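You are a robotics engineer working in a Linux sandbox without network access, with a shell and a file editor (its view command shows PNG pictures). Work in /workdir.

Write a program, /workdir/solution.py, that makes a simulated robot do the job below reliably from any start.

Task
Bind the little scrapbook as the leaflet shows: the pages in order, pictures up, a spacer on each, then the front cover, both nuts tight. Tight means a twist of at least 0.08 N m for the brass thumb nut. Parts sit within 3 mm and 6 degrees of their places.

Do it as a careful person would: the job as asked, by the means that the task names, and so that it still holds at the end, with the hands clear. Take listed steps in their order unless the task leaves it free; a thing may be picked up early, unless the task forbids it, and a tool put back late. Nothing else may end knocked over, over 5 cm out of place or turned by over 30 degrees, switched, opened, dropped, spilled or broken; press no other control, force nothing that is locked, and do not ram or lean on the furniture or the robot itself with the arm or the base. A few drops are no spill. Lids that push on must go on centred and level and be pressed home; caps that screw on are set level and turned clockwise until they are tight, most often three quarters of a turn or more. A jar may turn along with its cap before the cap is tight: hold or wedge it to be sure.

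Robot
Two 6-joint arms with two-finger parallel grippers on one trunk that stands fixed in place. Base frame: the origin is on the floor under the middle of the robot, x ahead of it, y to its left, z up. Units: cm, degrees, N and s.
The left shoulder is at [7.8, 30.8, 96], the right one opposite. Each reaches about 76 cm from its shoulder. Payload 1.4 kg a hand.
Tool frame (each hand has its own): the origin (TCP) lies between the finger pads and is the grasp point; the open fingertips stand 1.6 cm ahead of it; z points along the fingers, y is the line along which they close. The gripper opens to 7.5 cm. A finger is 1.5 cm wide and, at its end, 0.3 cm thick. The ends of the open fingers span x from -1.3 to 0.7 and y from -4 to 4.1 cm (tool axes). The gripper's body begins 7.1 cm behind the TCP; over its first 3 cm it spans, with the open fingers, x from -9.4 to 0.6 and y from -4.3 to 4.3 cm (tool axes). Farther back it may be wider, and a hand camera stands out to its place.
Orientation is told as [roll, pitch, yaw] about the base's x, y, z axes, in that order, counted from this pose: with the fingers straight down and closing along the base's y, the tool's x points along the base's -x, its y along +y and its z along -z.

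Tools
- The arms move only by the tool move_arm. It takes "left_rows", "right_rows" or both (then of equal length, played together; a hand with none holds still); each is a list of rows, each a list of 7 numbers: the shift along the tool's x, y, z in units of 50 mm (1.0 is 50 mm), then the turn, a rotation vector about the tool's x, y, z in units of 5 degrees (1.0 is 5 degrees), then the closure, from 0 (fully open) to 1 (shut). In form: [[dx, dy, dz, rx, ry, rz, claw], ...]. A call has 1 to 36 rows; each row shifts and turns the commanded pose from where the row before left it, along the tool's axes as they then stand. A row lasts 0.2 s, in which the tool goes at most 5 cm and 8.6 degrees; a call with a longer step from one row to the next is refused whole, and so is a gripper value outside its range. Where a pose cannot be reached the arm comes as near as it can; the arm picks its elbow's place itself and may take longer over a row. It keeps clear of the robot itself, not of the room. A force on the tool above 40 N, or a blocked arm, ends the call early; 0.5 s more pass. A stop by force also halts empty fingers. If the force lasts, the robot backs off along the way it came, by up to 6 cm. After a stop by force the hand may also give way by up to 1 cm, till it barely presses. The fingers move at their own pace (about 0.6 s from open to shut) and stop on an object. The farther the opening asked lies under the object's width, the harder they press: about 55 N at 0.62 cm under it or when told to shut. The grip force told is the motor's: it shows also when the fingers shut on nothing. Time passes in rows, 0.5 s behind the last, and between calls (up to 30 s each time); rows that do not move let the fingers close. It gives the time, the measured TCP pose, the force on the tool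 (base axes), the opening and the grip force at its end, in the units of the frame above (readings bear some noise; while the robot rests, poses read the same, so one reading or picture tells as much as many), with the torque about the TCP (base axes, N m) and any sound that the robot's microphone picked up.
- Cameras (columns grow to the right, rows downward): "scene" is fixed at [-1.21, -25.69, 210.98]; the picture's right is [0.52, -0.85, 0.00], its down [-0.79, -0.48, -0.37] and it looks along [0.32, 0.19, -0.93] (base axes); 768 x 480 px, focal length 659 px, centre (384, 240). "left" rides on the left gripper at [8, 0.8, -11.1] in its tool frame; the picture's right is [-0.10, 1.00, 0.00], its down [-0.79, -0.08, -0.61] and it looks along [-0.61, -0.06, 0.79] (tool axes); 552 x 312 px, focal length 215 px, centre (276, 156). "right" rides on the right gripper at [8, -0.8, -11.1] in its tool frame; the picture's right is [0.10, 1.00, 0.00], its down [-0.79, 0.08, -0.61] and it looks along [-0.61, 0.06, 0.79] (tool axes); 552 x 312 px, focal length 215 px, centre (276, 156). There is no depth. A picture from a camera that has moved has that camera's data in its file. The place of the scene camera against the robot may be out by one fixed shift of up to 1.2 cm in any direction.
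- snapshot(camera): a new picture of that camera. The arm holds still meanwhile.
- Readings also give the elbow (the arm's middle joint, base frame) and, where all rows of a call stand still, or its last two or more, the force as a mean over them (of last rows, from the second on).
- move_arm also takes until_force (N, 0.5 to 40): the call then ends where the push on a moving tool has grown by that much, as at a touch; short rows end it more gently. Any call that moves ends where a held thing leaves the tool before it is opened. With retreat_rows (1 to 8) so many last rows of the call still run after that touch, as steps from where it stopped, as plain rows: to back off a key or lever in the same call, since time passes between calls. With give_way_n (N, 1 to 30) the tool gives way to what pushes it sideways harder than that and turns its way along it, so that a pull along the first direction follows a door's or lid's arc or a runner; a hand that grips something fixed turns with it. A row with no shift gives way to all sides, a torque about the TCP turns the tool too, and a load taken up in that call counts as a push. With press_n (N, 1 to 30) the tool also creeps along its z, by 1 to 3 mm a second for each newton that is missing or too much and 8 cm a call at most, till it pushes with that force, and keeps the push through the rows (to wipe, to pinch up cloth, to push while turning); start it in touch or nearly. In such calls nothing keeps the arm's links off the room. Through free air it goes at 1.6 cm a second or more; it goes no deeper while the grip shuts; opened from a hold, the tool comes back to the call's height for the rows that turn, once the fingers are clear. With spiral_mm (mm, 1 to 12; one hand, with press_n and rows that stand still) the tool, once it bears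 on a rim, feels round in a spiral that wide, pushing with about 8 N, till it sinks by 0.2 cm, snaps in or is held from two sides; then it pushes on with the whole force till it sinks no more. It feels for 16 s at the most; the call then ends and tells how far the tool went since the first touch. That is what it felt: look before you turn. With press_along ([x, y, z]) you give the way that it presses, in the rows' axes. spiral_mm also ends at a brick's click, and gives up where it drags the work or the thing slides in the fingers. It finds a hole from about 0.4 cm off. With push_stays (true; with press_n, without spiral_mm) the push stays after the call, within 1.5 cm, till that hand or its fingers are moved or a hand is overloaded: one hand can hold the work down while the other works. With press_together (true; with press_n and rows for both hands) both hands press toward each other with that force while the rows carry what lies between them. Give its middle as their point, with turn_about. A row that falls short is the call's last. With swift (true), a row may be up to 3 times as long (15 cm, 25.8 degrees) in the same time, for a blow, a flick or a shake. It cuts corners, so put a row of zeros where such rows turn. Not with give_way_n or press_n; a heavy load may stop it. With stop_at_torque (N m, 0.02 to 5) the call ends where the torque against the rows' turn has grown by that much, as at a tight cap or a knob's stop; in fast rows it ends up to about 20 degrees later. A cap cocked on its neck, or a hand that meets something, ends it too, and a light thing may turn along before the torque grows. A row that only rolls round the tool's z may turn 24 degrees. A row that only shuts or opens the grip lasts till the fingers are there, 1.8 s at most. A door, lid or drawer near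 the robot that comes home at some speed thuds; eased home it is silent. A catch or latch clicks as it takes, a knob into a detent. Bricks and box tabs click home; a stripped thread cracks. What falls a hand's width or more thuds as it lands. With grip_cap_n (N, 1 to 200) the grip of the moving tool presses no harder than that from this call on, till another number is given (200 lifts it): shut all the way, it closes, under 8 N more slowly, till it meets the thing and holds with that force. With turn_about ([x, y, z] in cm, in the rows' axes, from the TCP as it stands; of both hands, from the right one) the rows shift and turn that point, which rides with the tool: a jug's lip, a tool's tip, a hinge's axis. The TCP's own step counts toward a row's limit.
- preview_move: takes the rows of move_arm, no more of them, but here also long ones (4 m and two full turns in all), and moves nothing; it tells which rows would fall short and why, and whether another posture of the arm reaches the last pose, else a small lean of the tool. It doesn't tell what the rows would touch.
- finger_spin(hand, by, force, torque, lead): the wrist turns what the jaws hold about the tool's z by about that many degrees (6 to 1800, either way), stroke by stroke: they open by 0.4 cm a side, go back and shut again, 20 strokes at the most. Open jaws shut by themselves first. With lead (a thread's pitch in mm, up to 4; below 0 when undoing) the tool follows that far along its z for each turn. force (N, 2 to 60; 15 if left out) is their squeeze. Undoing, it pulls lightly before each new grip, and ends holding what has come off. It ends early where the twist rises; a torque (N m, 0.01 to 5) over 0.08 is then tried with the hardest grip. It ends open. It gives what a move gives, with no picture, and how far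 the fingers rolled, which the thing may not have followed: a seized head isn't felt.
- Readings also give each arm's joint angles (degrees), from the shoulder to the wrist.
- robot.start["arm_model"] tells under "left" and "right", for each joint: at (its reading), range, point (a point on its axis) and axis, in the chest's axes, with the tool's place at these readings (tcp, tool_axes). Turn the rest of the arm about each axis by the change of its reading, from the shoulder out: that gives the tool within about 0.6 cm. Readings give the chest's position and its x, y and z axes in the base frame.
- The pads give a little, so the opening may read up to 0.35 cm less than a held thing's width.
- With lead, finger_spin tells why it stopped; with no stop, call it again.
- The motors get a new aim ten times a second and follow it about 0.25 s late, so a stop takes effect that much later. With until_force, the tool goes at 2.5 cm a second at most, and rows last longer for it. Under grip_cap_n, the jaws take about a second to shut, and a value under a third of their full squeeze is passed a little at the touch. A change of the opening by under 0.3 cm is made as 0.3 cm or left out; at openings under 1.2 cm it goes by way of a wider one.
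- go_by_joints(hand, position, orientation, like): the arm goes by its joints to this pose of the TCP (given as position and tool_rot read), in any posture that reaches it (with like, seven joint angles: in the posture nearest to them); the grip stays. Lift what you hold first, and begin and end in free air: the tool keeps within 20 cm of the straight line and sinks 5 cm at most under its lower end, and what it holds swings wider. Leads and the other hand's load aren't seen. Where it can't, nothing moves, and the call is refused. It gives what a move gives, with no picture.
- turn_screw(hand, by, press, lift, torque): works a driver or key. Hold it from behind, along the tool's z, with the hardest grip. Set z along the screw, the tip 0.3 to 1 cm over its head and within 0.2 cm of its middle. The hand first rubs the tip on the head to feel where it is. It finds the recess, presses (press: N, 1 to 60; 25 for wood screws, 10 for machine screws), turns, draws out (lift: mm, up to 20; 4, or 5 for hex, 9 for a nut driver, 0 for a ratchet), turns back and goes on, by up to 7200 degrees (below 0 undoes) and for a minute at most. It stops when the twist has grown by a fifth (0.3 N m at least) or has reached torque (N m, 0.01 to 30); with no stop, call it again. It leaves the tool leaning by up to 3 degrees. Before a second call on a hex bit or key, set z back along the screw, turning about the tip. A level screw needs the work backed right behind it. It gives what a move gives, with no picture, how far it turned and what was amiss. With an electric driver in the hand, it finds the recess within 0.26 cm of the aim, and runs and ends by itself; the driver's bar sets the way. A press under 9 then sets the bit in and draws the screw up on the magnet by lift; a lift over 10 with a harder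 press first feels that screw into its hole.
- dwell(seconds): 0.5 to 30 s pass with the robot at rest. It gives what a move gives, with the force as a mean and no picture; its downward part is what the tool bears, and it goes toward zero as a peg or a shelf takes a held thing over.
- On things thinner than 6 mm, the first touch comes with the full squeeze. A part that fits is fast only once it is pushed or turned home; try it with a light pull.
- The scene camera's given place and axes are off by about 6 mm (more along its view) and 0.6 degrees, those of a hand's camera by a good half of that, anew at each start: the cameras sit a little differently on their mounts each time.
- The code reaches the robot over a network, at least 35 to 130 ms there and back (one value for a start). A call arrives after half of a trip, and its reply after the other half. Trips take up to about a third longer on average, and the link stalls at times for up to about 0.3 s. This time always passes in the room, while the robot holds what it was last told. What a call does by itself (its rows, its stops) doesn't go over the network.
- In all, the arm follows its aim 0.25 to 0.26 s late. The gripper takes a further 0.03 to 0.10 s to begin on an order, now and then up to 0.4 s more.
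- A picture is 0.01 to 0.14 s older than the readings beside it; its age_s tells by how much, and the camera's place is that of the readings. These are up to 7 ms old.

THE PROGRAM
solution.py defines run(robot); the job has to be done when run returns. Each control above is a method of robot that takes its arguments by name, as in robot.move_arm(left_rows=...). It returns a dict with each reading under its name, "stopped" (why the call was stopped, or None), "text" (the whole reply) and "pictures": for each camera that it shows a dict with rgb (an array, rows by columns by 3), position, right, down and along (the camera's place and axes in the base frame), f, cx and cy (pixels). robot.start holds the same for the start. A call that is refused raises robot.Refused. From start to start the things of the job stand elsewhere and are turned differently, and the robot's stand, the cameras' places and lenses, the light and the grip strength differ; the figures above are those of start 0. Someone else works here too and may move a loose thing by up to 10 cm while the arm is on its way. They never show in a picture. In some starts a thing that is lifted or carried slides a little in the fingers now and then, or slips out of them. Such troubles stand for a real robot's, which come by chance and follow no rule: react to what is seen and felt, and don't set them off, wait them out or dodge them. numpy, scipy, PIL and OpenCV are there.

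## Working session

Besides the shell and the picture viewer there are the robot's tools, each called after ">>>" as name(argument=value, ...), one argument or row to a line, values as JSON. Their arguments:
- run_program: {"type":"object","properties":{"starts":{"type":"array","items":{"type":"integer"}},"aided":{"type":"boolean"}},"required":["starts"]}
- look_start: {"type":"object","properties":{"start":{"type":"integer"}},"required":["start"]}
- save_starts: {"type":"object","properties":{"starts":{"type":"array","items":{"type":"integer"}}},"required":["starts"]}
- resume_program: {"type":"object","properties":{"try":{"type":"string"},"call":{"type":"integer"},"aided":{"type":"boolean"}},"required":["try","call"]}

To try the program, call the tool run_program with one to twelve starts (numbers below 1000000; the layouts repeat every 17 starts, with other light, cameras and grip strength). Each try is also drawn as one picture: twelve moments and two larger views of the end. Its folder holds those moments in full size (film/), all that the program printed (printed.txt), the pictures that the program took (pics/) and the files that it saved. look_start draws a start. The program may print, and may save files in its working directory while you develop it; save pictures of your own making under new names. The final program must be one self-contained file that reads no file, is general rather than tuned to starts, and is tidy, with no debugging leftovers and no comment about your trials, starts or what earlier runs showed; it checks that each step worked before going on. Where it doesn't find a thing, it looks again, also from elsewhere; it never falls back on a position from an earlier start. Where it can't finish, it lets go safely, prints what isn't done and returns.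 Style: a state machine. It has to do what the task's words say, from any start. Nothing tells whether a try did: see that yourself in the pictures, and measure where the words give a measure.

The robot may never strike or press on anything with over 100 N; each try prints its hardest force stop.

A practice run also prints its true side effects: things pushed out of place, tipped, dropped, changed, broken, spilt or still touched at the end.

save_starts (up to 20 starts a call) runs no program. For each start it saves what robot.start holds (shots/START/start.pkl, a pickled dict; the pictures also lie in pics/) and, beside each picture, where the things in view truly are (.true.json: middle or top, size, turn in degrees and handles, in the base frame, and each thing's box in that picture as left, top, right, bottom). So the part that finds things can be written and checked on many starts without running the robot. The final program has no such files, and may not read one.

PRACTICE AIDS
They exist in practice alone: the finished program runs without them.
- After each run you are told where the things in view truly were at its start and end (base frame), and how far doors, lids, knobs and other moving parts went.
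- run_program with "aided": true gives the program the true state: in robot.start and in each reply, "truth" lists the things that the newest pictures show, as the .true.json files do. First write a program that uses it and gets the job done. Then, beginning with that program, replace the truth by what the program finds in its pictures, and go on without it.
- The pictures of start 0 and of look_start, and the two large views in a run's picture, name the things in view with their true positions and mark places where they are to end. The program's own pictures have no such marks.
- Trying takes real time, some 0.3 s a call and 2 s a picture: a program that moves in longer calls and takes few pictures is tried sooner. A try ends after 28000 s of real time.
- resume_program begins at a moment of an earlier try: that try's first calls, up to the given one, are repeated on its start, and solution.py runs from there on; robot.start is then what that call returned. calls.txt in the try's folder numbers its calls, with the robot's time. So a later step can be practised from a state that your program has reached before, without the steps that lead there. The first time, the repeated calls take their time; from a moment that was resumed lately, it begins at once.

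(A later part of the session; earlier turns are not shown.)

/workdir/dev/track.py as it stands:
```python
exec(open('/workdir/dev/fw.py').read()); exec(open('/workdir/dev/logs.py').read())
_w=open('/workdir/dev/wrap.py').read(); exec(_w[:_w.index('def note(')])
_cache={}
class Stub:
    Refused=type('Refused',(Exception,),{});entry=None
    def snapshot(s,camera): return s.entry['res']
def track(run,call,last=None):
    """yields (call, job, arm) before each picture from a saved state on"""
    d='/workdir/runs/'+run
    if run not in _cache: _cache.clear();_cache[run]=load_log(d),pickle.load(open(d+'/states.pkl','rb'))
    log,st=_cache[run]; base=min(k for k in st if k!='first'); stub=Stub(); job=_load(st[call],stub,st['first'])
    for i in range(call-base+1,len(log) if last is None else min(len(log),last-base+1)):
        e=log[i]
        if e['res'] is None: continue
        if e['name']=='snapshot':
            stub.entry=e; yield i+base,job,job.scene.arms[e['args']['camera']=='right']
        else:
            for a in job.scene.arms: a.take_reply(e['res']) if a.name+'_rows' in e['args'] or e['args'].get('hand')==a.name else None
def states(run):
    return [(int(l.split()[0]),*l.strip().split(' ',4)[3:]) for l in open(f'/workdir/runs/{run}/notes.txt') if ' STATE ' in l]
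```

```bash
cd /workdir; cat dev/ov.py; python3 dev/ov.py 031_start200031 "[57,59,61,66,68,74,82,84,87]" 1 3 2>&1 | tail -3
```

```text
"""ov.py RUN calls [scale] [cols] [box]: overlays with the belief saved at the next STATE note after each picture, or tracked"""
exec(open('/workdir/dev/track.py').read())
run=sys.argv[1];calls=eval(sys.argv[2]);S=int(sys.argv[3]) if len(sys.argv)>3 else 2;cols=int(sys.argv[4]) if len(sys.argv)>4 else 1;box=eval(sys.argv[5]) if len(sys.argv)>5 else None
d='/workdir/runs/'+run;log=load_log(d);st=pickle.load(open(d+'/states.pkl','rb'));keys=sorted(k for k in st if k!='first');base=keys[0];ims=[]
for c in calls:
    e=log[c-base];assert e['name']=='snapshot',(c,e['name'])
    stub=Stub();stub.entry=e;job=_load(st[max(k for k in keys if k<=c)],stub,st['first']);sc=job.scene;arm=sc.arms[e['args']['camera']=='right']
    if c in keys: arm.reply=e['res'] if arm.name+'_width' in e['res'] else arm.reply;view=arm.photograph();view.balance(sc.bodies+sc.covers)
    else:
        for cc,job,arm in track(run,max(k for k in keys if k<=c),c):
            sc=job.scene
            try: view=sc.look(arm,job.part)
            except Setback as s: print(cc,s);view=arm.photograph()
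    print(c,{b.name:round(m,2) for b,m in sc.matches.items()},rel(sc.book.local),job.part and rel(sc.in_book(job.part)))
    im=draw(sc,view,S,box);cv2.putText(im,str(c),(5,20),0,.6,(0,255,255),2);ims.append(im)
sheet(ims,'/workdir/v/a.png',cols)
82 {'board': np.float64(0.75), 'cradle': np.float64(0.77), 'back': np.float64(0.83), 'posts': np.float64(0.0), 'rests': np.float64(0.69), 'blue page': np.float64(0.9), 'yellow page': np.float64(0.18), 'green page': np.float64(0.7), 'pink page': np.float64(0.18), 'front cover': np.float64(0.93), 'spacer': np.float64(0.89)} [ 0.07  0.02  0.01 -0.04  0.01  0.21] [-0.14 -0.04  2.62 -0.79  0.18  0.28]
84 {'board': np.float64(0.72), 'cradle': np.float64(0.45), 'back': np.float64(0.87), 'posts': np.float64(0.51), 'blue page': np.float64(0.49), 'yellow page': np.float64(0.33), 'green page': np.float64(0.05), 'pink page': np.float64(0.4), 'front cover': np.float64(0.83), 'spacer': np.float64(0.86)} [ 0.06  0.02  0.01 -0.03  0.    0.21] [-0.   -0.03  1.37 -0.69 -0.07  0.13]
87 {'board': np.float64(0.79), 'cradle': np.float64(0.83), 'back': np.float64(0.92), 'posts': np.float64(0.52), 'rests': np.float64(1.0), 'blue page': np.float64(0.88), 'yellow page': np.float64(0.78), 'green page': np.float64(0.85), 'pink page': np.float64(0.82), 'front cover': np.float64(0.87), 'spacer': np.float64(0.75)} [ 0.03 -0.01  0.01 -0.03  0.01  0.13] None
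```

View /workdir/v/a.png

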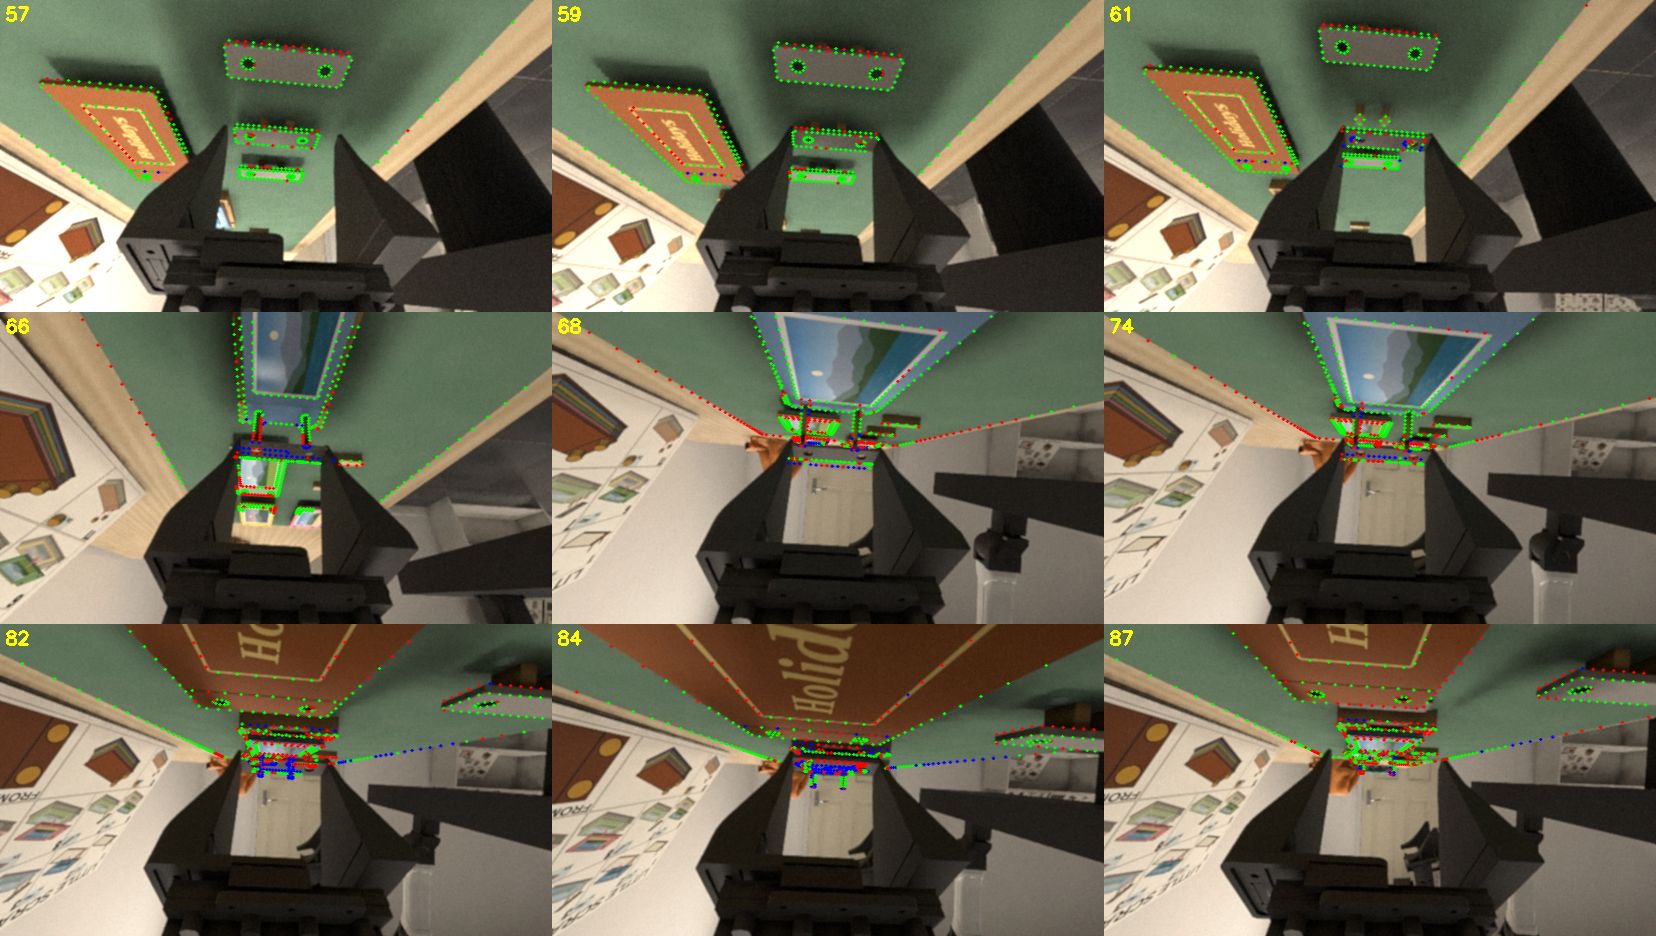

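```bash
cd /workdir; python3 - <<'EOF'
import pickle,numpy as np
L=pickle.load(open('runs/031_start200031/log.pkl','rb'))
for c in list(range(64,92))+list(range(160,188)):
    e=L[c];r=e['res'] or {}
    print(c,e['name'],r.get('right_position'),r.get('right_tool_rot'),r.get('right_width'),r.get('right_contact_force'),r.get('stopped'), len(e['args'].get('right_rows',[])))
EOF
```

```text
64 snapshot None None None None None 0
65 move_arm [49.48, 0.07, 81.04] [-2.2, -23.1, 93.4] 5.58 [-0.4, -0.4, 0.7] None 11
66 snapshot None None None None None 0
67 move_arm [49.1, -0.69, 80.44] [-7.1, -55.4, 98.3] 5.58 [0.5, 0.4, 0.1] None 14
68 snapshot None None None None None 0
69 move_arm [49.29, -0.67, 80.25] [-7.5, -56.5, 98.4] 5.58 [0.6, -0.6, 2.0] None 11
70 snapshot None None None None None 0
71 move_arm [49.06, -0.94, 80.15] [-5.5, -54.5, 96.5] 5.58 [1.9, -0.1, 1.6] None 11
72 snapshot None None None None None 0
73 move_arm [49.15, -0.9, 80.37] [-5.5, -54.8, 96.6] 5.58 [0.5, -0.7, 0.8] None 11
74 snapshot None None None None None 0
75 move_arm [49.08, -0.83, 80.02] [-5.7, -55.3, 96.9] 5.58 [-1.7, -1.7, 5.6] None 4
76 snapshot None None None None None 0
77 move_arm [49.78, -11.42, 80.01] [-6.3, -55.2, 97.1] 5.58 [-2.0, 0.9, 0.3] None 13
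78 snapshot None None None None None 0
79 move_arm [49.94, -11.71, 80.25] [-5.5, -55.2, 96.2] 5.58 [-0.2, 0.0, 1.0] None 11
80 snapshot None None None None None 0
81 move_arm [49.9, -11.68, 78.96] [-5.2, -55.2, 96.0] 5.58 [-0.4, -0.9, 1.2] None 4
82 snapshot None None None None None 0
83 move_arm [49.99, -11.62, 77.68] [-5.6, -55.3, 96.4] 5.58 [0.0, -1.3, 2.4] None 4
84 snapshot None None None None None 0
85 move_arm [50.0, -11.73, 77.77] [-5.6, -55.3, 96.3] 7.48 [0.3, -0.5, -0.5] None 2
86 move_arm [49.6, -11.76, 79.45] [-3.6, -55.2, 94.7] 7.48 [0.2, 0.5, -1.5] None 4
87 snapshot None None None None None 0
88 move_arm [31.32, -37.19, 94.12] [0.3, -12.8, 3.0] 7.48 [0.4, 0.3, 0.6] None 28
89 move_arm [31.29, -37.19, 94.11] [0.2, -12.8, 3.0] 7.48 [1.7, -0.1, 0.6] None 0
90 go_by_joints [31.29, -37.19, 94.1] [0.3, -12.8, 3.0] 7.48 [0.7, 0.4, 0.4] None 0
91 snapshot None None None None None 0
160 snapshot None None None None None 0
161 move_arm [49.26, -1.31, 80.4] [-6.5, -54.2, 96.9] 5.56 [1.0, -0.6, 0.3] None 11
162 snapshot None None None None None 0
163 move_arm [49.26, -1.17, 80.02] [-6.9, -55.1, 97.6] 5.56 [-0.4, -1.7, 4.0] None 4
164 snapshot None None None None None 0
165 move_arm [49.26, -0.89, 80.02] [-7.6, -56.0, 98.6] 5.56 [-1.4, -2.0, 5.6] None 4
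166 snapshot None None None None None 0
167 move_arm [50.91, -22.41, 80.83] [-7.1, -53.5, 97.0] 5.56 [1.2, -0.1, 1.7] None 16
168 snapshot None None None None None 0
169 move_arm [51.0, -22.47, 80.67] [-6.6, -53.4, 96.5] 5.56 [0.0, 0.5, 0.4] None 11
170 snapshot None None None None None 0
171 move_arm [50.94, -22.48, 80.61] [-6.4, -53.7, 96.4] 5.56 [-2.6, 0.9, 0.6] None 11
172 snapshot None None None None None 0
173 move_arm [50.77, -22.66, 80.38] [-5.9, -53.6, 95.8] 5.56 [-0.4, -0.9, 0.5] None 11
174 snapshot None None None None None 0
175 move_arm [50.87, -22.61, 80.4] [-5.8, -53.8, 95.5] 5.56 [-1.2, 0.9, 1.2] None 11
176 snapshot None None None None None 0
177 move_arm [50.98, -22.57, 79.38] [-5.9, -53.8, 95.6] 5.56 [-0.1, 0.0, 0.6] None 4
178 snapshot None None None None None 0
179 move_arm [50.94, -22.55, 78.78] [-6.0, -53.8, 95.7] 5.56 [-1.1, 0.0, 1.1] None 4
180 snapshot None None None None None 0
181 move_arm [50.87, -22.37, 77.78] [-6.4, -53.8, 96.2] 5.56 [-0.2, 0.4, 0.4] None 4
182 snapshot None None None None None 0
183 move_arm [50.77, -22.37, 77.86] [-5.8, -53.8, 95.8] 7.46 [-1.8, 0.6, 0.1] None 2
184 move_arm [50.45, -22.41, 79.6] [-4.2, -54.0, 94.4] 7.46 [0.2, 0.2, -1.6] None 4
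185 snapshot None None None None None 0
186 move_arm [31.01, -37.15, 94.15] [0.2, -11.9, 2.7] 7.46 [0.9, 0.0, 0.6] None 25
187 move_arm [31.0, -37.16, 94.14] [0.2, -11.9, 2.7] 7.46 [1.1, 0.0, -0.6] None 0
```

```bash
cd /workdir; cat dev/crops.py | head -20; python3 dev/crops.py 031_start200031 "[59,61,64,66,125,128,130,134,139,143,152,154]" "(215,105,355,185)" 4 3 1.6; cat src/d_vision.py
```

```text
"""crops.py RUN calls box scale cols [gain]"""
import sys,numpy as np
exec(open('/workdir/dev/logs.py').read())
d='/workdir/runs/'+sys.argv[1];L=load_log(d);base=int(open(d+'/notes.txt').readline().split()[0]) if False else None
src=open(d+'/solution.py').read();base=int(src.split('RESUME = (')[1].split(',')[1].split(')')[0]) if 'RESUME = (' in src else 0
box=eval(sys.argv[3]);S=float(sys.argv[4]);cols=int(sys.argv[5]);g=float(sys.argv[6]) if len(sys.argv)>6 else 1.3;ims=[]
for c in eval(sys.argv[2]):
    if L[c-base]['name']!='snapshot': continue
    im=list(L[c-base]['res']['pictures'].values())[0]['rgb'][box[1]:box[3],box[0]:box[2],::-1]
    im=cv2.resize(np.clip(im*g,0,255).astype('uint8'),None,fx=S,fy=S,interpolation=cv2.INTER_CUBIC);cv2.putText(im,str(c),(5,20),0,.6,(0,255,255),2);ims.append(im)
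while len(ims)%cols: ims.append(ims[0]*0)
cv2.imwrite('/workdir/v/a.png',np.vstack([np.hstack(ims[i:i+cols]) for i in range(0,len(ims),cols)]))
# ---------------------------------------------------------------- pictures

def told_pose(picture):
    axes = np.c_[picture['right'], picture['down'], picture['along']]
    return pose(Rotation.from_matrix(axes).as_matrix(), picture['position'])


class View:
    """A picture, the frame of its camera, and the gain that takes the models' colours to its own."""

    def __init__(self, picture, camera):
        self.rgb, self.camera, self.gain = picture['rgb'].astype(np.float32), camera, np.ones(3)
        self.focus, self.centre = picture['f'], np.array([picture['cx'], picture['cy']]) - 0.5
        self.size = np.array(self.rgb.shape[1::-1])
        self.follow()

    def follow(self):
        self.pose = self.camera.pose
        self.eye = self.pose[:3, 3]

    def grid(self, step):
        return np.stack(np.meshgrid(*(np.arange(step // 2, size, step) for size in self.size)), -1).reshape(-1, 2)

    def rays(self, pixels):
        return np.c_[(pixels - self.centre) / self.focus, np.ones(len(pixels))] @ self.pose[:3, :3].T

    def project(self, points, camera=None):
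        seen = apply(inv(self.pose if camera is None else camera), points)
        return self.centre + self.focus * seen[..., :2] / np.maximum(seen[..., 2:], 1e-3), seen[..., 2]

    def inside(self, pixels):
        return ((pixels > 4) & (pixels < self.size - 5)).all(-1)

    def sample(self, pixels):
        pixels = pixels.astype(np.float32)
        return cv2.remap(self.rgb, pixels[..., 0], pixels[..., 1], cv2.INTER_CUBIC, borderMode=cv2.BORDER_REPLICATE)

    def cast(self, bodies, pixels):
        """What the models show at the pixels: depth, colour and the index of the body."""
        rays = self.rays(pixels.reshape(-1, 2))
        depth, colour, owner = np.full(len(rays), np.inf), np.full(rays.shape, np.nan), np.full(len(rays), -1)
        for index, body in enumerate(bodies):
            into = inv(body.pose)
            origin, local = apply(into, self.eye), rays @ into[:3, :3].T
            near, far, _ = body.shape.bounds.span(origin, local)
            close = np.flatnonzero((near < far) & (far > 0))
            for solid in body.shape.solids if len(close) else ():
                hit, reach, paint = solid.cast(origin, local[close])
                front = reach < depth[close[hit]]
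                hit = close[hit[front]]
                depth[hit], colour[hit], owner[hit] = reach[front], paint[front], index
        return depth, colour, owner

    def balance(self, bodies):
        """Sets the gain from where the models expect the board, or else from all known colours."""
        pixels = self.grid(8)
        expected, seen = self.cast(bodies, pixels)[1], self.rgb[pixels[:, 1], pixels[:, 0]]
        board = (expected == COLOURS['board']).all(1)
        use = board if board.sum() > 60 else np.isfinite(expected).all(1)
        if use.any():
            self.gain = np.median(seen[use] / expected[use], axis=0)

    def rates(self, points, normals, about):
        """How the points move along their normals, in pixels, as their body is nudged about a point."""
        seen = apply(inv(self.pose), points)
        shift = np.c_[normals, -(normals * seen[:, :2]).sum(1) / seen[:, 2]] @ self.pose[:3, :3].T
        shift *= self.focus / seen[:, 2:]
        return np.c_[shift, np.cross(points - about, shift)]


class Edges:
    """Edge points of one body, and the pixels at which a picture shows them."""

    def __init__(self, body, local, normals, found, trust):
        self.body, self.local, self.normals, self.found, self.trust = body, local, normals, found, trust

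    def misses(self, view):
        return ((self.found - view.project(apply(self.body.pose, self.local))[0]) * self.normals).sum(1)

    def match(self, view):
        """The share of the edge points that the picture shows where the model has them."""
        return np.mean((self.trust > 0.25) & (np.abs(self.misses(view)) < 1.0))

    def equations(self, view, tolerance):
        """Robust normal equations for the belief's numbers, damped by what a model can be trusted to."""
        place = self.body.pose
        misses, rates = self.misses(view), view.rates(apply(place, self.local), self.normals, place[:3, 3])
        weighted = rates.T * (self.trust / (1 + (misses / tolerance) ** 2) ** 2 / max(0.5, tolerance / 2) ** 2)
        nearer = np.r_[self.body.shape.size_doubt * (view.eye - self.body.middle), 0, 0, 0]
        damping = np.linalg.inv(np.eye(6) + weighted @ rates @ (np.diag(spread(0.015, 0.1) ** 2) + np.outer(nearer, nearer)))
        motion = self.body.frame.motion(place[:3, 3]) - view.camera.motion(place[:3, 3])
        return motion.T @ damping @ weighted @ rates @ motion, motion.T @ damping @ weighted @ misses


def visible_edges(view, bodies, wanted):
    """The edge points of the wanted bodies that nothing hides: body index, place on it, pixel, normal, depth."""
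    groups = []
    for body in wanted:
        place = body.pose
        edges = body.shape.edges(apply(inv(place), view.eye))
        pixels, depth = view.project(apply(place, edges[:, :3]))
        along = unit(view.project(apply(place, edges[:, :3] + 0.01 * edges[:, 3:]))[0] - pixels)
        groups.append((np.full(len(edges), bodies.index(body)), edges[:, :3], pixels, along @ [[0, 1], [-1, 0]], depth))
    who, local, pixels, normals, depth = map(np.concatenate, zip(*groups))
    shown = (depth > 2) & view.inside(pixels)
    shown[shown] = view.cast(bodies, pixels[shown])[0] > depth[shown] - 0.12
    return who[shown], local[shown], pixels[shown], normals[shown], depth[shown]


ACROSS = np.arange(-3.75, 4, 0.5)
RUNS, EVEN_LIGHT = 5, 0.0006


def expected_runs(view, bodies, covers, who, pixels, normals, distance):
    """The runs of one colour that the models show across each edge point, and how far they can be relied on.

    Three more runs, a red, a green and a blue one, stand for a background whose colour is not known.
    """
    depth, colour, owner = (array.reshape(len(who), len(ACROSS), *array.shape[1:]) for array in
                            view.cast(bodies + covers, pixels[:, None] + ACROSS[:, None] * normals[:, None]))
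    own, middle = owner == who[:, None], len(ACROSS) // 2
    free = np.isnan(colour).any(2) | ((owner >= len(bodies)) & ~own)
    hidden = free & ~own & (depth < distance[:, None] - 0.6)
    colour = np.where(free[..., None], 0, colour * view.gain)
    steps = np.abs(np.diff(colour, axis=1)).sum(2)
    run = np.cumsum(np.pad(steps > 0, ((0, 0), (1, 0))), axis=1)
    breaks = hidden[:, 1:] | hidden[:, :-1] | ((steps > 0) & ~own[:, 1:] & ~own[:, :-1])
    cuts = np.cumsum(np.pad(breaks, ((0, 0), (1, 0))), axis=1)
    run += RUNS // 2 - run[:, [middle]] + 1
    sure = (cuts == cuts[:, [middle]]) & (run >= 0) & (run < RUNS) & ~hidden
    window = np.clip(1 - 3 * gaussian_filter1d(1.0 - sure, 1.5, axis=1), 0, 1)
    usable = (steps[:, middle - 1] > 15 * view.gain.mean()) & (window[:, middle - 1:middle + 1].min(1) > 0.6)
    window *= np.exp(-0.5 * (ACROSS / np.where(free, 1.8, 2.6)) ** 2)
    runs = ((run[:, None] == np.arange(RUNS)[:, None]) & sure[:, None])[..., None] * colour[:, None]
    runs = np.concatenate([runs, 100.0 * (free & sure)[:, None, :, None] * np.eye(3)[:, None]], axis=1)
    return gaussian_filter1d(runs, 1.5, axis=2, mode='nearest'), window, usable & own[:, middle - 1:middle + 1].any(1)


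def measure_edges(view, bodies, covers, wanted, reach):
    """Slides the models' colours along each edge's normal, up to reach pixels, to where they fit best.

    Each run of colour takes its own brightness, as shadows fall unevenly; on brass, brightness is left out.
    """
    who, local, pixels, normals, depth = visible_edges(view, bodies + covers, wanted)
    if not len(who):
        return []
    runs, window, usable = expected_runs(view, bodies, covers, who, pixels, normals, depth)
    if not usable.any():
        return []
    who, local, pixels, normals, runs, window = (array[usable] for array in (who, local, pixels, normals, runs, window))
    shifts = np.arange(-2 * reach, 2 * reach + 1) / 2
    spots = pixels[:, None] + np.arange(ACROSS[0] - reach, ACROSS[-1] + reach + 0.1, 0.5)[:, None] * normals[:, None]
    sideways = (normals @ [[0, 1], [-1, 0]])[:, None]
    seen = gaussian_filter1d(sum(view.sample(spots + k * sideways) for k in (-0.9, 0, 0.9)) / 3, 0.7, axis=1)
    seen = np.lib.stride_tricks.sliding_window_view(seen, len(ACROSS), axis=1).swapaxes(2, 3)
    glare = np.array([body.shape.shiny * unit(body.shape.colour * view.gain) if body.shape.shiny else 0 * Z
                      for body in bodies + covers])[who, None, None]
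    share = (window / window.sum(1, keepdims=True))[:, None, :, None]

    def prepared(profiles):
        profiles = profiles - glare * (profiles * glare).sum(3, keepdims=True)
        level = (profiles * share).sum(2, keepdims=True)
        return ((profiles - 0.75 * level) * np.sqrt(share)).reshape(*profiles.shape[:2], -1), (level ** 2).sum((2, 3))

    (runs, brightness), (seen, level) = prepared(runs), prepared(seen)
    present = (brightness > 1) & (np.arange(RUNS + 3) < RUNS)
    link = np.diff(np.eye(RUNS + 3), axis=0) * (present[:, 1:] & present[:, :-1])[..., None]
    stiffness = EVEN_LIGHT * (np.sqrt(brightness) * present).sum(1)[:, None, None] ** 2 * link.swapaxes(1, 2) @ link
    stiffness += 1e-3 * np.eye(RUNS + 3)
    overlap, power = seen @ runs.swapaxes(1, 2), (seen ** 2).sum(2)
    left = power - ((overlap @ np.linalg.inv(runs @ runs.swapaxes(1, 2) + stiffness)) * overlap).sum(2)
    contrast = np.maximum(power - 0.25 ** 2 * level, 0)
    likeness = (contrast - left) / (contrast + 6 * view.gain.mean() ** 2)
    each, best = np.arange(len(who)), np.clip((likeness - 0.15 * (shifts / reach) ** 2).argmax(1), 1, len(shifts) - 2)
    before, peak, after = (likeness[each, best + k] for k in (-1, 0, 1))
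    shift = shifts[best] + 0.5 * np.clip(0.5 * (before - after) / np.minimum(before - 2 * peak + after, -1e-6), -1, 1)
    found, trust = pixels + shift[:, None] * normals, np.clip((peak - 0.4) / 0.4, 0, 1)
    groups = [(body, who == (bodies + covers).index(body)) for body in wanted]
    return [Edges(body, local[mine], normals[mine], found[mine], trust[mine]) for body, mine in groups if mine.sum() >= 8]


def shows_wrong_face(view, nut):
    """Whether the face that a nut shows belies its pose: only its bottom has a hole."""
    facing = unit(apply(inv(nut.pose), view.eye) - nut.shape.middle)[2]
    rings = np.array([ring((NUT_HEIGHT if facing > 0 else 0.05) * Z, radius, 16)[:, :3] for radius in (0.08, 0.52)])
    inner, outer = view.sample(view.project(apply(nut.pose, rings))[0]).sum(2)
    return abs(facing) > 0.4 and (inner.mean() < 0.6 * np.percentile(outer, 20)) == (facing > 0)


def merit(body, match):
    """How good a fit is. A nut's outline fits several slants, but it seldom lies tipped."""
    slant = min(tilt(body.pose), 180 - tilt(body.pose))
    return match - body.shape.round * (0 if slant < 15 else 0.05 if slant > 75 else 0.25)


def colour_features(rgb):
    logs = np.log(np.maximum(rgb, 0) + 4)
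    return np.stack([logs[..., 0] - logs[..., 1], logs[..., 2] - logs[..., 1], logs.mean(-1)], -1)


def colour_likeness(rgb, shape, shading=0.4):
    """From 0 to 1, how much colours are like a shape's own. Brass mirrors its surroundings, so it gets more leeway."""
    unlike = (colour_features(rgb) - colour_features(shape.colour)) / ((0.2, 0.4, 0.7) if shape.round else (0.13, 0.15, shading))
    return np.exp(-0.5 * (unlike ** 2).sum(-1))


def colour_pattern(shape, gap, size):
    """Seen from above about its middle: where a shape has its own colour, and a rim where it has not."""
    offsets = (np.arange(size) - size // 2) * gap
    points = shape.middle + np.stack(np.meshgrid(offsets, offsets, [0]), -1).reshape(-1, 3)
    eye, depth, colour = shape.middle + 1000 * Z, np.full(len(points), np.inf), np.zeros(points.shape)
    for solid in shape.solids:
        hit, reach, paint = solid.cast(eye, points - eye)
        front = reach < depth[hit]
        depth[hit[front]], colour[hit[front]] = reach[front], paint[front]
    own = (colour == shape.colour).all(1).reshape(size, size).astype(np.float32)
    near = cv2.dilate(own, cv2.getStructuringElement(cv2.MORPH_ELLIPSE, (2 * round(0.9 / gap) + 1,) * 2))
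    return own, (near - own) * np.isfinite(colour).all(1).reshape(size, size).astype(np.float32)


def colour_guesses(view, shape, plane, zone, hidden, count):
    """Places in a zone of a level plane at which the picture has the shape's colour pattern, best first.

    Each is given as the poses that it may mean: a long shape may lie either way round.
    """
    gap = 0.2 if shape.round else 0.25
    xs, ys = np.arange(*zone[:2], gap), np.arange(*zone[2:], gap)
    pixels, depth = view.project(apply(plane, np.stack(np.meshgrid(xs, ys, [0]), -1)[:, :, 0]))
    free = view.inside(pixels) & (depth > 2) & (depth < 70)
    free[free] = ~hidden(pixels[free], depth[free])
    alike, free = (colour_likeness(view.sample(pixels) / view.gain, shape) * free).astype(np.float32), free.astype(np.float32)
    size = 2 * round((np.linalg.norm((shape.high - shape.low)[:2]) / 2 + 1) / gap) + 1
    pattern, best, angles = colour_pattern(shape, gap, size), np.zeros(free.shape), np.zeros(free.shape)
    for angle in [0] if shape.round else range(0, 360, 10):
        spin, shares = cv2.getRotationMatrix2D((size // 2, size // 2), -angle, 1), []
        for mask in pattern:
            mask = cv2.warpAffine(mask, spin, (size, size)) / mask.sum()
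            total, shown = (cv2.filter2D(image, -1, mask, borderType=cv2.BORDER_CONSTANT) for image in (alike, free))
            shares.append(total / np.maximum(shown, 0.7))
        score = shares[0] - shares[1]
        angles[score > best] = angle
        best = np.maximum(best, score)
    guesses = []
    while len(guesses) < count and best.max() > 0.2:
        row, column = np.unravel_index(best.argmax(), best.shape)
        guesses.append([plane @ pose(turn(Z, angles[row, column] + half), (xs[column], ys[row], 0))
                        @ pose(at=-shape.middle * (1, 1, 0)) for half in ((0, 180) if shape.long else (0,))])
        cv2.circle(best, (int(column), int(row)), round(1.6 / gap), 0, -1)
    return guesses
```

View /workdir/v/a.png

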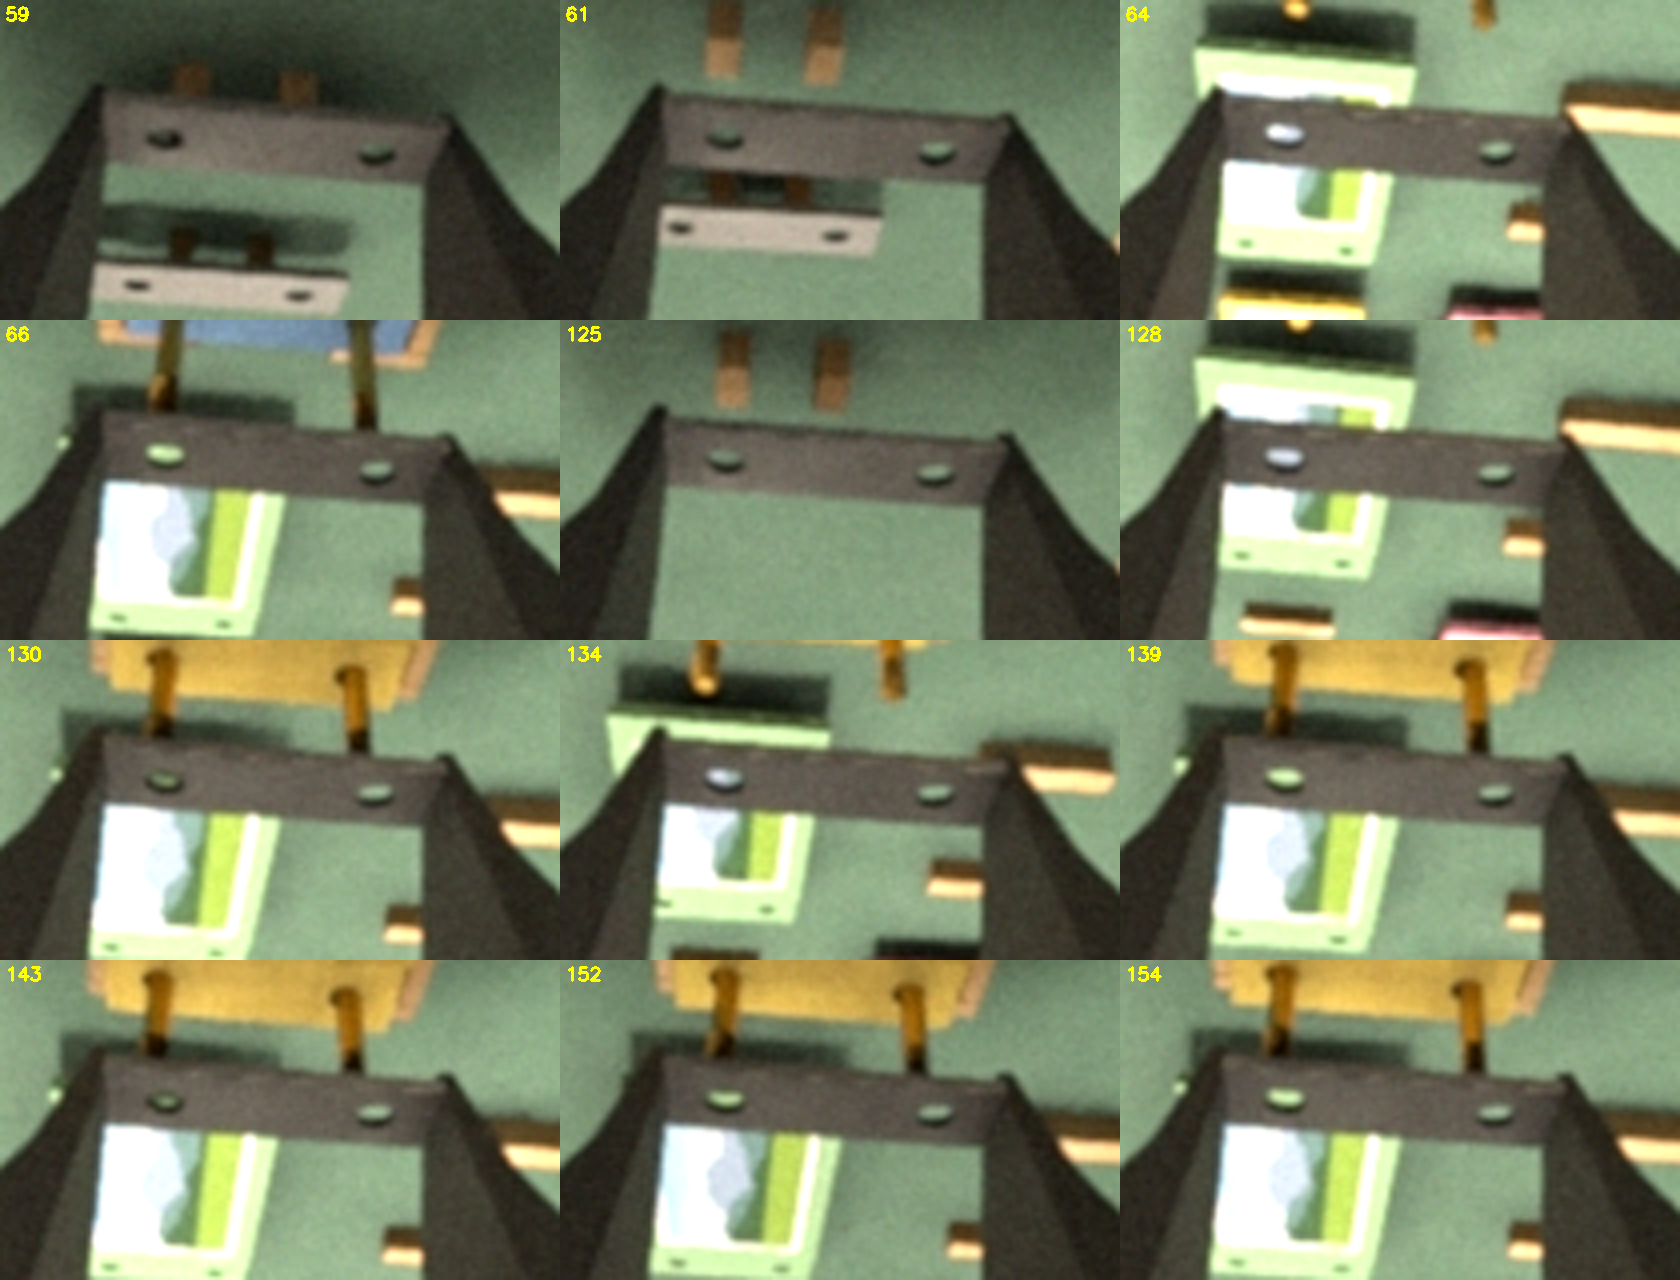

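```bash
cd /workdir; cat src/a_geom.py src/b_belief.py src/c_models.py
```

```text
"""Binds the little scrapbook: four pages with a spacer on each, the front cover, two thumb nuts.

The hand cameras find everything. Models of the things are fitted to the edges in each picture,
and one Kalman filter holds the poses of the things together with the errors of the arms' readings.
A state machine picks, threads and screws, and checks each step in a picture before it goes on.
Units are cm and degrees; the turns inside pose changes are radians.
"""
import collections
import functools
import itertools

import cv2
import numpy as np
from scipy.linalg import block_diag
from scipy.ndimage import gaussian_filter1d
from scipy.spatial import ConvexHull
from scipy.spatial.transform import Rotation

# ---------------------------------------------------------------- geometry

X, Y, Z = np.eye(3)
FINGERS_DOWN = np.diag([-1.0, 1.0, -1.0])


def rotation(vector):
    return cv2.Rodrigues(np.asarray(vector, float))[0]


def turn(axis, degrees):
    return rotation(np.radians(degrees) * np.asarray(axis, float))


def pose(rot=np.eye(3), at=(0, 0, 0)):
    matrix = np.eye(4)
    matrix[:3, :3], matrix[:3, 3] = rot, at
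    return matrix


def inv(matrix):
    return pose(matrix[:3, :3].T, -matrix[:3, :3].T @ matrix[:3, 3])


def apply(matrix, points):
    return np.asarray(points, float) @ matrix[:3, :3].T + matrix[:3, 3]


def raised(matrix, height):
    return pose(at=height * Z) @ matrix


def nudge(matrix, change):
    """The pose shifted by change[:3] and turned by change[3:] about its own origin."""
    return pose(rotation(change[3:]) @ matrix[:3, :3], matrix[:3, 3] + change[:3])


def change_between(start, end):
    """The change that nudges start into end."""
    return np.r_[end[:3, 3] - start[:3, 3], Rotation.from_matrix(end[:3, :3] @ start[:3, :3].T).as_rotvec()]


def carried_to(lever):
    """Turns a change told at one point into the same motion told at the point + lever."""
    matrix = np.eye(6)
    matrix[:3, 3:] = np.cross(np.eye(3), lever).T
    return matrix


def heading(matrix):
    return np.degrees(np.arctan2(matrix[1, 0], matrix[0, 0]))


def tilt(matrix):
    return np.degrees(np.arccos(np.clip(matrix[2, 2], -1, 1)))


def unit(vectors):
    return vectors / np.maximum(np.linalg.norm(vectors, axis=-1, keepdims=True), 1e-9)


def spread(shift, degrees):
    """Six standard deviations of a pose, from one or three each for its place and its turn."""
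    return np.r_[np.broadcast_to(shift, 3), np.radians(np.broadcast_to(degrees, 3))]


# ---------------------------------------------------------------- belief

class Belief:
    """Mean and covariance of all that is estimated, in blocks of six numbers."""

    def __init__(self):
        self.mean, self.cov = np.zeros(0), np.zeros((0, 0))

    @property
    def state(self):
        return self.mean.copy(), self.cov.copy()

    @state.setter
    def state(self, state):
        self.mean, self.cov = (array.copy() for array in state)

    def add(self, deviations):
        self.mean = np.r_[self.mean, np.zeros(6)]
        self.cov = block_diag(self.cov, np.diag(np.square(deviations)))
        return slice(len(self.mean) - 6, len(self.mean))

    def loosen(self, slot, deviations, axes=np.eye(3)):
        motions = np.kron(np.eye(2), axes) * deviations
        self.cov[slot, slot] += motions @ motions.T

    def fade(self, slot, keep, deviations):
        """Keeps a share of what is known of a block and lets the rest go back to the given spread."""
        self.mean[slot] *= keep
        self.cov[slot] *= keep
        self.cov[:, slot] *= keep
        self.loosen(slot, np.sqrt(1 - keep ** 2) * deviations)

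    def tell(self, index, value, deviation):
        """Takes in a measurement of one number."""
        gain = self.cov[index] / (self.cov[index, index] + deviation ** 2)
        self.mean = self.mean + gain * (value - self.mean[index])
        self.cov = self.cov - np.outer(gain, self.cov[index])


class Frame:
    """An uncertain pose, told against a parent frame or, without one, against the robot's base."""

    def __init__(self, belief, parent=None, anchor=np.eye(4), deviations=np.zeros(6)):
        self.belief, self.parent, self.anchor = belief, parent, anchor
        self.slot = belief.add(deviations)

    @property
    def local(self):
        return nudge(self.anchor, self.belief.mean[self.slot])

    @property
    def pose(self):
        return self.parent.pose @ self.local if self.parent else self.local

    def motion(self, point):
        """How the frame moves, told at a point in base axes, as the belief's numbers change."""
        rows = self.parent.motion(point) if self.parent else np.zeros((6, len(self.belief.mean)))
        axes = self.parent.pose[:3, :3] if self.parent else np.eye(3)
        rows[:, self.slot] += carried_to(point - self.pose[:3, 3]) @ np.kron(np.eye(2), axes)
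        return rows

    def put(self, parent, local, deviations):
        """Forgets where the frame was and sets it anew."""
        self.parent, self.anchor = parent, local
        self.belief.fade(self.slot, 0, deviations)

    def hand_to(self, parent):
        """Keeps the frame where it is, but lets it ride with another parent from now on."""
        here = self.pose
        mix = np.eye(len(self.belief.mean))
        mix[self.slot] = np.kron(np.eye(2), parent.pose[:3, :3].T) @ (
            self.motion(here[:3, 3]) - parent.motion(here[:3, 3]))
        self.belief.cov = mix @ self.belief.cov @ mix.T
        self.parent, self.anchor = parent, inv(parent.pose) @ here
        self.belief.mean[self.slot] = 0

    def loosen(self, shift, degrees, axes=np.eye(3)):
        self.belief.loosen(self.slot, spread(shift, degrees), axes)


# ---------------------------------------------------------------- models
# A flat part has its origin under the middle between its holes, and y points to its hole end.

UNKNOWN = (np.nan,) * 3
COLOURS = dict(board=(68, 85, 71), table=(130, 110, 88), wood=(155, 127, 87), cradle=(123, 98, 68),
               cover=(110, 66, 42), white=(180, 174, 167), gold=(200, 168, 100), brass=(85, 60, 20),
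               blue=(95, 122, 150), yellow=(190, 163, 78), green=(116, 145, 106), pink=(175, 120, 128),
               spacer=(108, 102, 98), finger=(36, 36, 33))
HOLES = np.array([[-1.8, 0, 0], [1.8, 0, 0]])
HOLE_RADIUS, POST_RADIUS, POST_TOP, POST_SHOULDER, BACK_TOP = 0.3, 0.24, 3.5, 2.5, 0.4
NUT_RADIUS, NUT_HEIGHT, THREAD_START, THREAD_PITCH = 0.81, 1.0, 3.37, 0.08
BOARD = (-17.5, 12.5, -42.7, 33.3)
REST_LEVEL, BOARD_LEVEL, TABLE_LEVEL = LEVELS = 0.0, -1.0, -1.9
BOOK_HEIGHT = 75.4
FAIR_MATCH, GOOD_MATCH, SURE_MATCH = 0.35, 0.62, 0.75
LONG_RESTS = [*itertools.product((-7.5, 1.71), (14.96, 29.46)), (1.71, -16.58)]
SHORT_RESTS = [(-8.0, -18.2 - 5.5 * row) for row in range(4)]


class Solid:
    """A convex solid, perhaps with upright holes and with rectangles printed on its level faces."""

    def __init__(self, corners, colour, holes=(), prints=(), shade=0.8):
        self.corners = np.array(corners, float)
        faces = np.unique(ConvexHull(self.corners).equations.round(7), axis=0)
        self.normals, self.offsets = faces[:, :3], -faces[:, 3]
        self.colour, self.holes, self.prints, self.shade = np.array(colour, float), holes, prints, shade

    def span(self, origin, rays):
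        """Where the rays enter and leave, and by which face they enter."""
        rate = rays @ self.normals.T
        rate[rate == 0] = 1e-12
        reach = (self.offsets - self.normals @ origin) / rate
        entries = np.where(rate < 0, reach, -np.inf)
        return entries.max(1), np.where(rate > 0, reach, np.inf).min(1), entries.argmax(1)

    def cast(self, origin, rays):
        """Which rays hit, at what depth, and the colour there."""
        near, far, face = self.span(origin, rays)
        hit = np.flatnonzero((near < far) & (near > 0))
        entry, leave = (origin + depth[hit, None] * rays[hit] for depth in (near, far))
        level, stopped = np.abs(self.normals[face[hit], 2]) > 0.9, np.ones(len(hit), bool)
        colour = np.tile(self.colour, (len(hit), 1))
        for (x0, x1, y0, y1), ink in self.prints:
            colour[level & (entry[:, 0] > x0) & (entry[:, 0] < x1) & (entry[:, 1] > y0) & (entry[:, 1] < y1)] = ink
        for middle in self.holes:
            enters, leaves = (np.hypot(*(points - middle)[:, :2].T) < HOLE_RADIUS for points in (entry, leave))
            stopped &= ~(enters & leaves)
            level &= ~enters
        colour[~level] *= self.shade
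        return hit[stopped], near[hit][stopped], colour[stopped]


def block(x0, x1, y0, y1, z0, z1, colour, **more):
    return Solid(list(itertools.product((x0, x1), (y0, y1), (z0, z1))), colour, **more)


def rod(middle, radius, z0, z1, colour, **more):
    return Solid(np.vstack([ring(middle + z * Z, radius * 1.005, 24)[:, :3] for z in (z0, z1)]), colour, **more)


def line(start, end, count):
    """Edge points along a line, each with its direction."""
    start, end = np.array(start, float), np.array(end, float)
    return np.c_[start + (np.arange(count)[:, None] + 0.5) / count * (end - start),
                 np.tile(unit(end - start), (count, 1))]


def outline(x0, x1, y0, y1, z, gap=0.55):
    corners = np.array([(x0, y0, z), (x1, y0, z), (x1, y1, z), (x0, y1, z), (x0, y0, z)])
    return np.vstack([line(a, b, int(np.ceil(np.linalg.norm(b - a) / gap))) for a, b in zip(corners, corners[1:])])


def ring(middle, radius, count):
    angle = np.linspace(0, 2 * np.pi, count, endpoint=False)
    out = np.c_[np.cos(angle), np.sin(angle), 0 * angle]
    return np.c_[middle + radius * out, np.cross(Z, out)]


def inset(rectangle, by):
    return tuple(np.add(rectangle, (by, -by, by, -by)))


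class Shape:
    """Solids, the edges worth measuring on them, and upright rods whose flanks count as edges too.

    It counts as seen where more than least_match of its edges match; tips are the ways it may lie after a fall;
    size_doubt is the share by which it may look larger or smaller than it is.
    """

    def __init__(self, colour, solids, edges=(), rods=(), thickness=0.0, shiny=False,
                 least_match=GOOD_MATCH, tips=(), size_doubt=0.0):
        self.colour, self.solids, self.rods = np.array(colour, float), solids, rods
        self.fixed_edges, self.thickness, self.shiny = np.vstack([np.zeros((0, 6)), *edges]), thickness, shiny
        self.least_match, self.tips, self.size_doubt = least_match, [np.eye(3), *tips], size_doubt
        corners = np.vstack([solid.corners for solid in solids])
        self.low, self.high = corners.min(0), corners.max(0)
        self.middle, self.round, self.long = (self.low + self.high) / 2, self.high[0] < 1, self.low[1] < -5
        self.bounds = block(*np.c_[self.low - 0.01, self.high + 0.01].ravel(), UNKNOWN)

    def edges(self, eye):
        edges = [self.fixed_edges]
        for middle, radius, z0, z1, count in self.rods:
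            toward = (eye - middle) * (1, 1, 0)
            near = min(radius / np.linalg.norm(toward), 1)
            for side in (-1, 1):
                foot = middle + radius * (near * unit(toward) + side * np.sqrt(1 - near ** 2) * np.cross(Z, unit(toward)))
                edges.append(line(foot + z0 * Z, foot + z1 * Z, count))
        return np.vstack(edges)

    def turned(self, rot):
        """The pose that turns the shape about its middle."""
        return pose(rot, self.middle - rot @ self.middle)


def hole_rims(z):
    return [ring(middle + z * Z, HOLE_RADIUS, 10) for middle in HOLES]


def both_ways(axis, *angles):
    return [turn(axis, way * angle) for angle in angles for way in (-1, 1)]


def page_shape(colour):
    strip, leaf, frame = (-2.8, 2.8, -1.2, 0.9), (-2.8, 2.8, -10.3, -1.2), (-2.22, 2.22, -9.38, -2.14)
    return Shape(colour, [block(*strip, 0, 0.2, colour, holes=HOLES),
                          block(*leaf, 0, 0.5, colour, prints=[(frame, COLOURS['white']), (inset(frame, 0.2), UNKNOWN)])],
                 [outline(*strip, 0.2, 0.45), outline(*strip, 0, 0.45), outline(*leaf, 0.5), outline(*frame, 0.5), *hole_rims(0.2)],
                 thickness=0.2, tips=both_ways(X, 15, 30) + both_ways(Y, 18, 36))


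def spacer_shape():
    strip = (-2.8, 2.8, -0.85, 0.85)
    return Shape(COLOURS['spacer'], [block(*strip, 0, 0.3, COLOURS['spacer'], holes=HOLES)],
                 [outline(*strip, 0.3, 0.35), outline(*strip, 0, 0.35), *hole_rims(0.3)],
                 thickness=0.3, tips=both_ways(X, 30, 60, 88) + both_ways(Y, 15, 30))


def front_shape():
    brown, cover, frame = COLOURS['cover'], (-2.9, 2.9, -10.5, 1.0), (-1.645, 1.645, -9.14, -2.65)
    prints = [(frame, COLOURS['gold']), (inset(frame, 0.1), brown), ((-2.9, 2.9, -1.14, -1.08), np.multiply(brown, 0.5))]
    return Shape(brown, [block(*cover, 0, 0.4, brown, holes=HOLES, prints=prints)],
                 [outline(*cover, 0.4), outline(*cover, 0), outline(*frame, 0.4), line((-2.9, -1.08, 0.4), (2.9, -1.08, 0.4), 10),
                  *hole_rims(0.4)], thickness=0.4, tips=both_ways(X, 15, 30) + both_ways(Y, 18, 36))


def nut_shape():
    centre = np.zeros(3)
    return Shape(COLOURS['brass'], [rod(centre, NUT_RADIUS, 0.05, NUT_HEIGHT, COLOURS['brass'], shade=0.6)],
                 [ring(0.05 * Z, NUT_RADIUS, 24), ring(NUT_HEIGHT * Z, NUT_RADIUS, 24)],
                 rods=[(centre, NUT_RADIUS, 0.15, NUT_HEIGHT - 0.1, 4)], thickness=NUT_HEIGHT, least_match=0.5, size_doubt=0.05,
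                 tips=[turn(turn(Z, way) @ X, 40) for way in range(0, 360, 60)]
                 + [turn(turn(Z, way) @ X, 90) for way in range(0, 180, 15)])


def crown_shape():
    """A nut over the book: its flank mirrors the cover, so that only the chamfered rim of its top can be relied on."""
    radius = NUT_RADIUS - 0.035
    return Shape(COLOURS['brass'], [rod(np.zeros(3), radius, 0.05, NUT_HEIGHT, COLOURS['brass'], shade=np.nan)],
                 [ring(NUT_HEIGHT * Z, radius, 32)], thickness=NUT_HEIGHT, least_match=FAIR_MATCH, size_doubt=0.3)


def back_shape():
    cover, sheet = (-2.9, 2.9, -10.5, 1.0), (-2.627, 2.627, -10.238, -1.09)
    return Shape(COLOURS['white'], [block(*cover, 0, BACK_TOP, COLOURS['cover'], prints=[(sheet, COLOURS['white'])])],
                 [outline(*cover, BACK_TOP), outline(*sheet, BACK_TOP)], least_match=FAIR_MATCH)


def cradle_shape():
    cradle = (-3.4, 3.4, -11.0, 1.5)
    solids, edges = [block(*cradle, BOARD_LEVEL, 0, COLOURS['cradle'])], [outline(*cradle, 0)]
    for x, y, (wide, long) in itertools.product(cradle[:2], cradle[2:], ((2.14, 0.435), (0.435, 2.14))):
        stop = (*sorted((x, x - np.sign(x) * wide)), *sorted((y, y - np.sign(y) * long)))
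        solids.append(block(*stop, 0, 0.3, COLOURS['wood']))
        edges.append(outline(*stop, 0.3))
    return Shape(COLOURS['cradle'], solids, edges, least_match=FAIR_MATCH)


def posts_shape():
    top = POST_TOP - 0.08
    return Shape(COLOURS['brass'], [rod(foot, POST_RADIUS, BACK_TOP, top, COLOURS['brass'], shade=1) for foot in HOLES],
                 [ring(foot + top * Z, POST_RADIUS, 8) for foot in HOLES],
                 rods=[(foot, POST_RADIUS, BACK_TOP + 0.2, top - 0.1, 10) for foot in HOLES], shiny=True, least_match=FAIR_MATCH)


def board_shape():
    """The work board that carries the cradle, and the table round it."""
    return Shape(COLOURS['board'],
                 [block(*BOARD, TABLE_LEVEL, BOARD_LEVEL, COLOURS['wood'], prints=[(BOARD, COLOURS['board'])]),
                  block(*inset(BOARD, -20), TABLE_LEVEL - 1, TABLE_LEVEL, COLOURS['table'])],
                 [outline(*BOARD, BOARD_LEVEL, 1.5)], least_match=FAIR_MATCH)


def rests_shape():
    """The pairs of wooden blocks on which the flat parts are laid out."""
    tops = [(x - 1.91, x + 1.91, y + by - 0.41, y + by + 0.41) for x, y in LONG_RESTS for by in (-1.825, -8.235)]
    tops += [(x + by - 0.31, x + by + 0.31, y - 0.51, y + 0.51) for x, y in SHORT_RESTS for by in (-0.9, 0.9)]
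    return Shape(COLOURS['wood'], [block(*top, BOARD_LEVEL, REST_LEVEL, COLOURS['wood'], shade=0.4) for top in tops],
                 [outline(*top, REST_LEVEL, 1.1) for top in tops])


def finger_shape(side):
    """One finger, with its pad in the plane y = 0 of the tool's axes."""
    tip = np.array([(0.7, 0, 1.25), (0.25, 0, 1.68), (-0.5, 0, 1.68), (-4.4, 0, -2.4), (0.7, 0, -2.4),
                    (0.7, 0.14, 1.25), (0.7, 0.95, -2.4), (-4.4, 0.95, -2.4)]) * (1, side, 1)
    root = np.array([(0.9, -0.1, -1.6), (-3.9, -0.1, -1.6), (0.9, 1.0, -1.6), (-3.9, 1.0, -1.6),
                     (1.2, -0.1, -7), (-9.4, -0.1, -7), (1.2, 2.8, -7), (-9.4, 2.8, -7)]) * (1, side, 1)
    return Shape(COLOURS['finger'], [Solid(tip, COLOURS['finger'], shade=1), Solid(root, UNKNOWN)],
                 [line(tip[a], tip[b], count) for a, b, count in ((0, 1, 3), (1, 2, 3), (2, 3, 24), (5, 6, 20))])


def palm_shape():
    return Shape(UNKNOWN, [block(-10, 1.2, -7, 7, -10, -5.2, UNKNOWN), block(-9, 1.2, -4.5, 4.5, -22, -10, UNKNOWN)])


NUT, CROWN = nut_shape(), crown_shape()


class Body:
    """A shape that rides with a frame."""

    def __init__(self, name, shape, frame, offset=np.eye(4)):
        self.name, self.shape, self.frame, self.offset = name, shape, frame, offset

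    @property
    def pose(self):
        return self.frame.pose @ self.offset

    @property
    def middle(self):
        return apply(self.pose, self.shape.middle)

    def gap(self, point):
        """About how far a point lies outside the body."""
        local = apply(inv(self.pose), point)
        return min((solid.normals @ local - solid.offsets).max() for solid in self.shape.solids)
```

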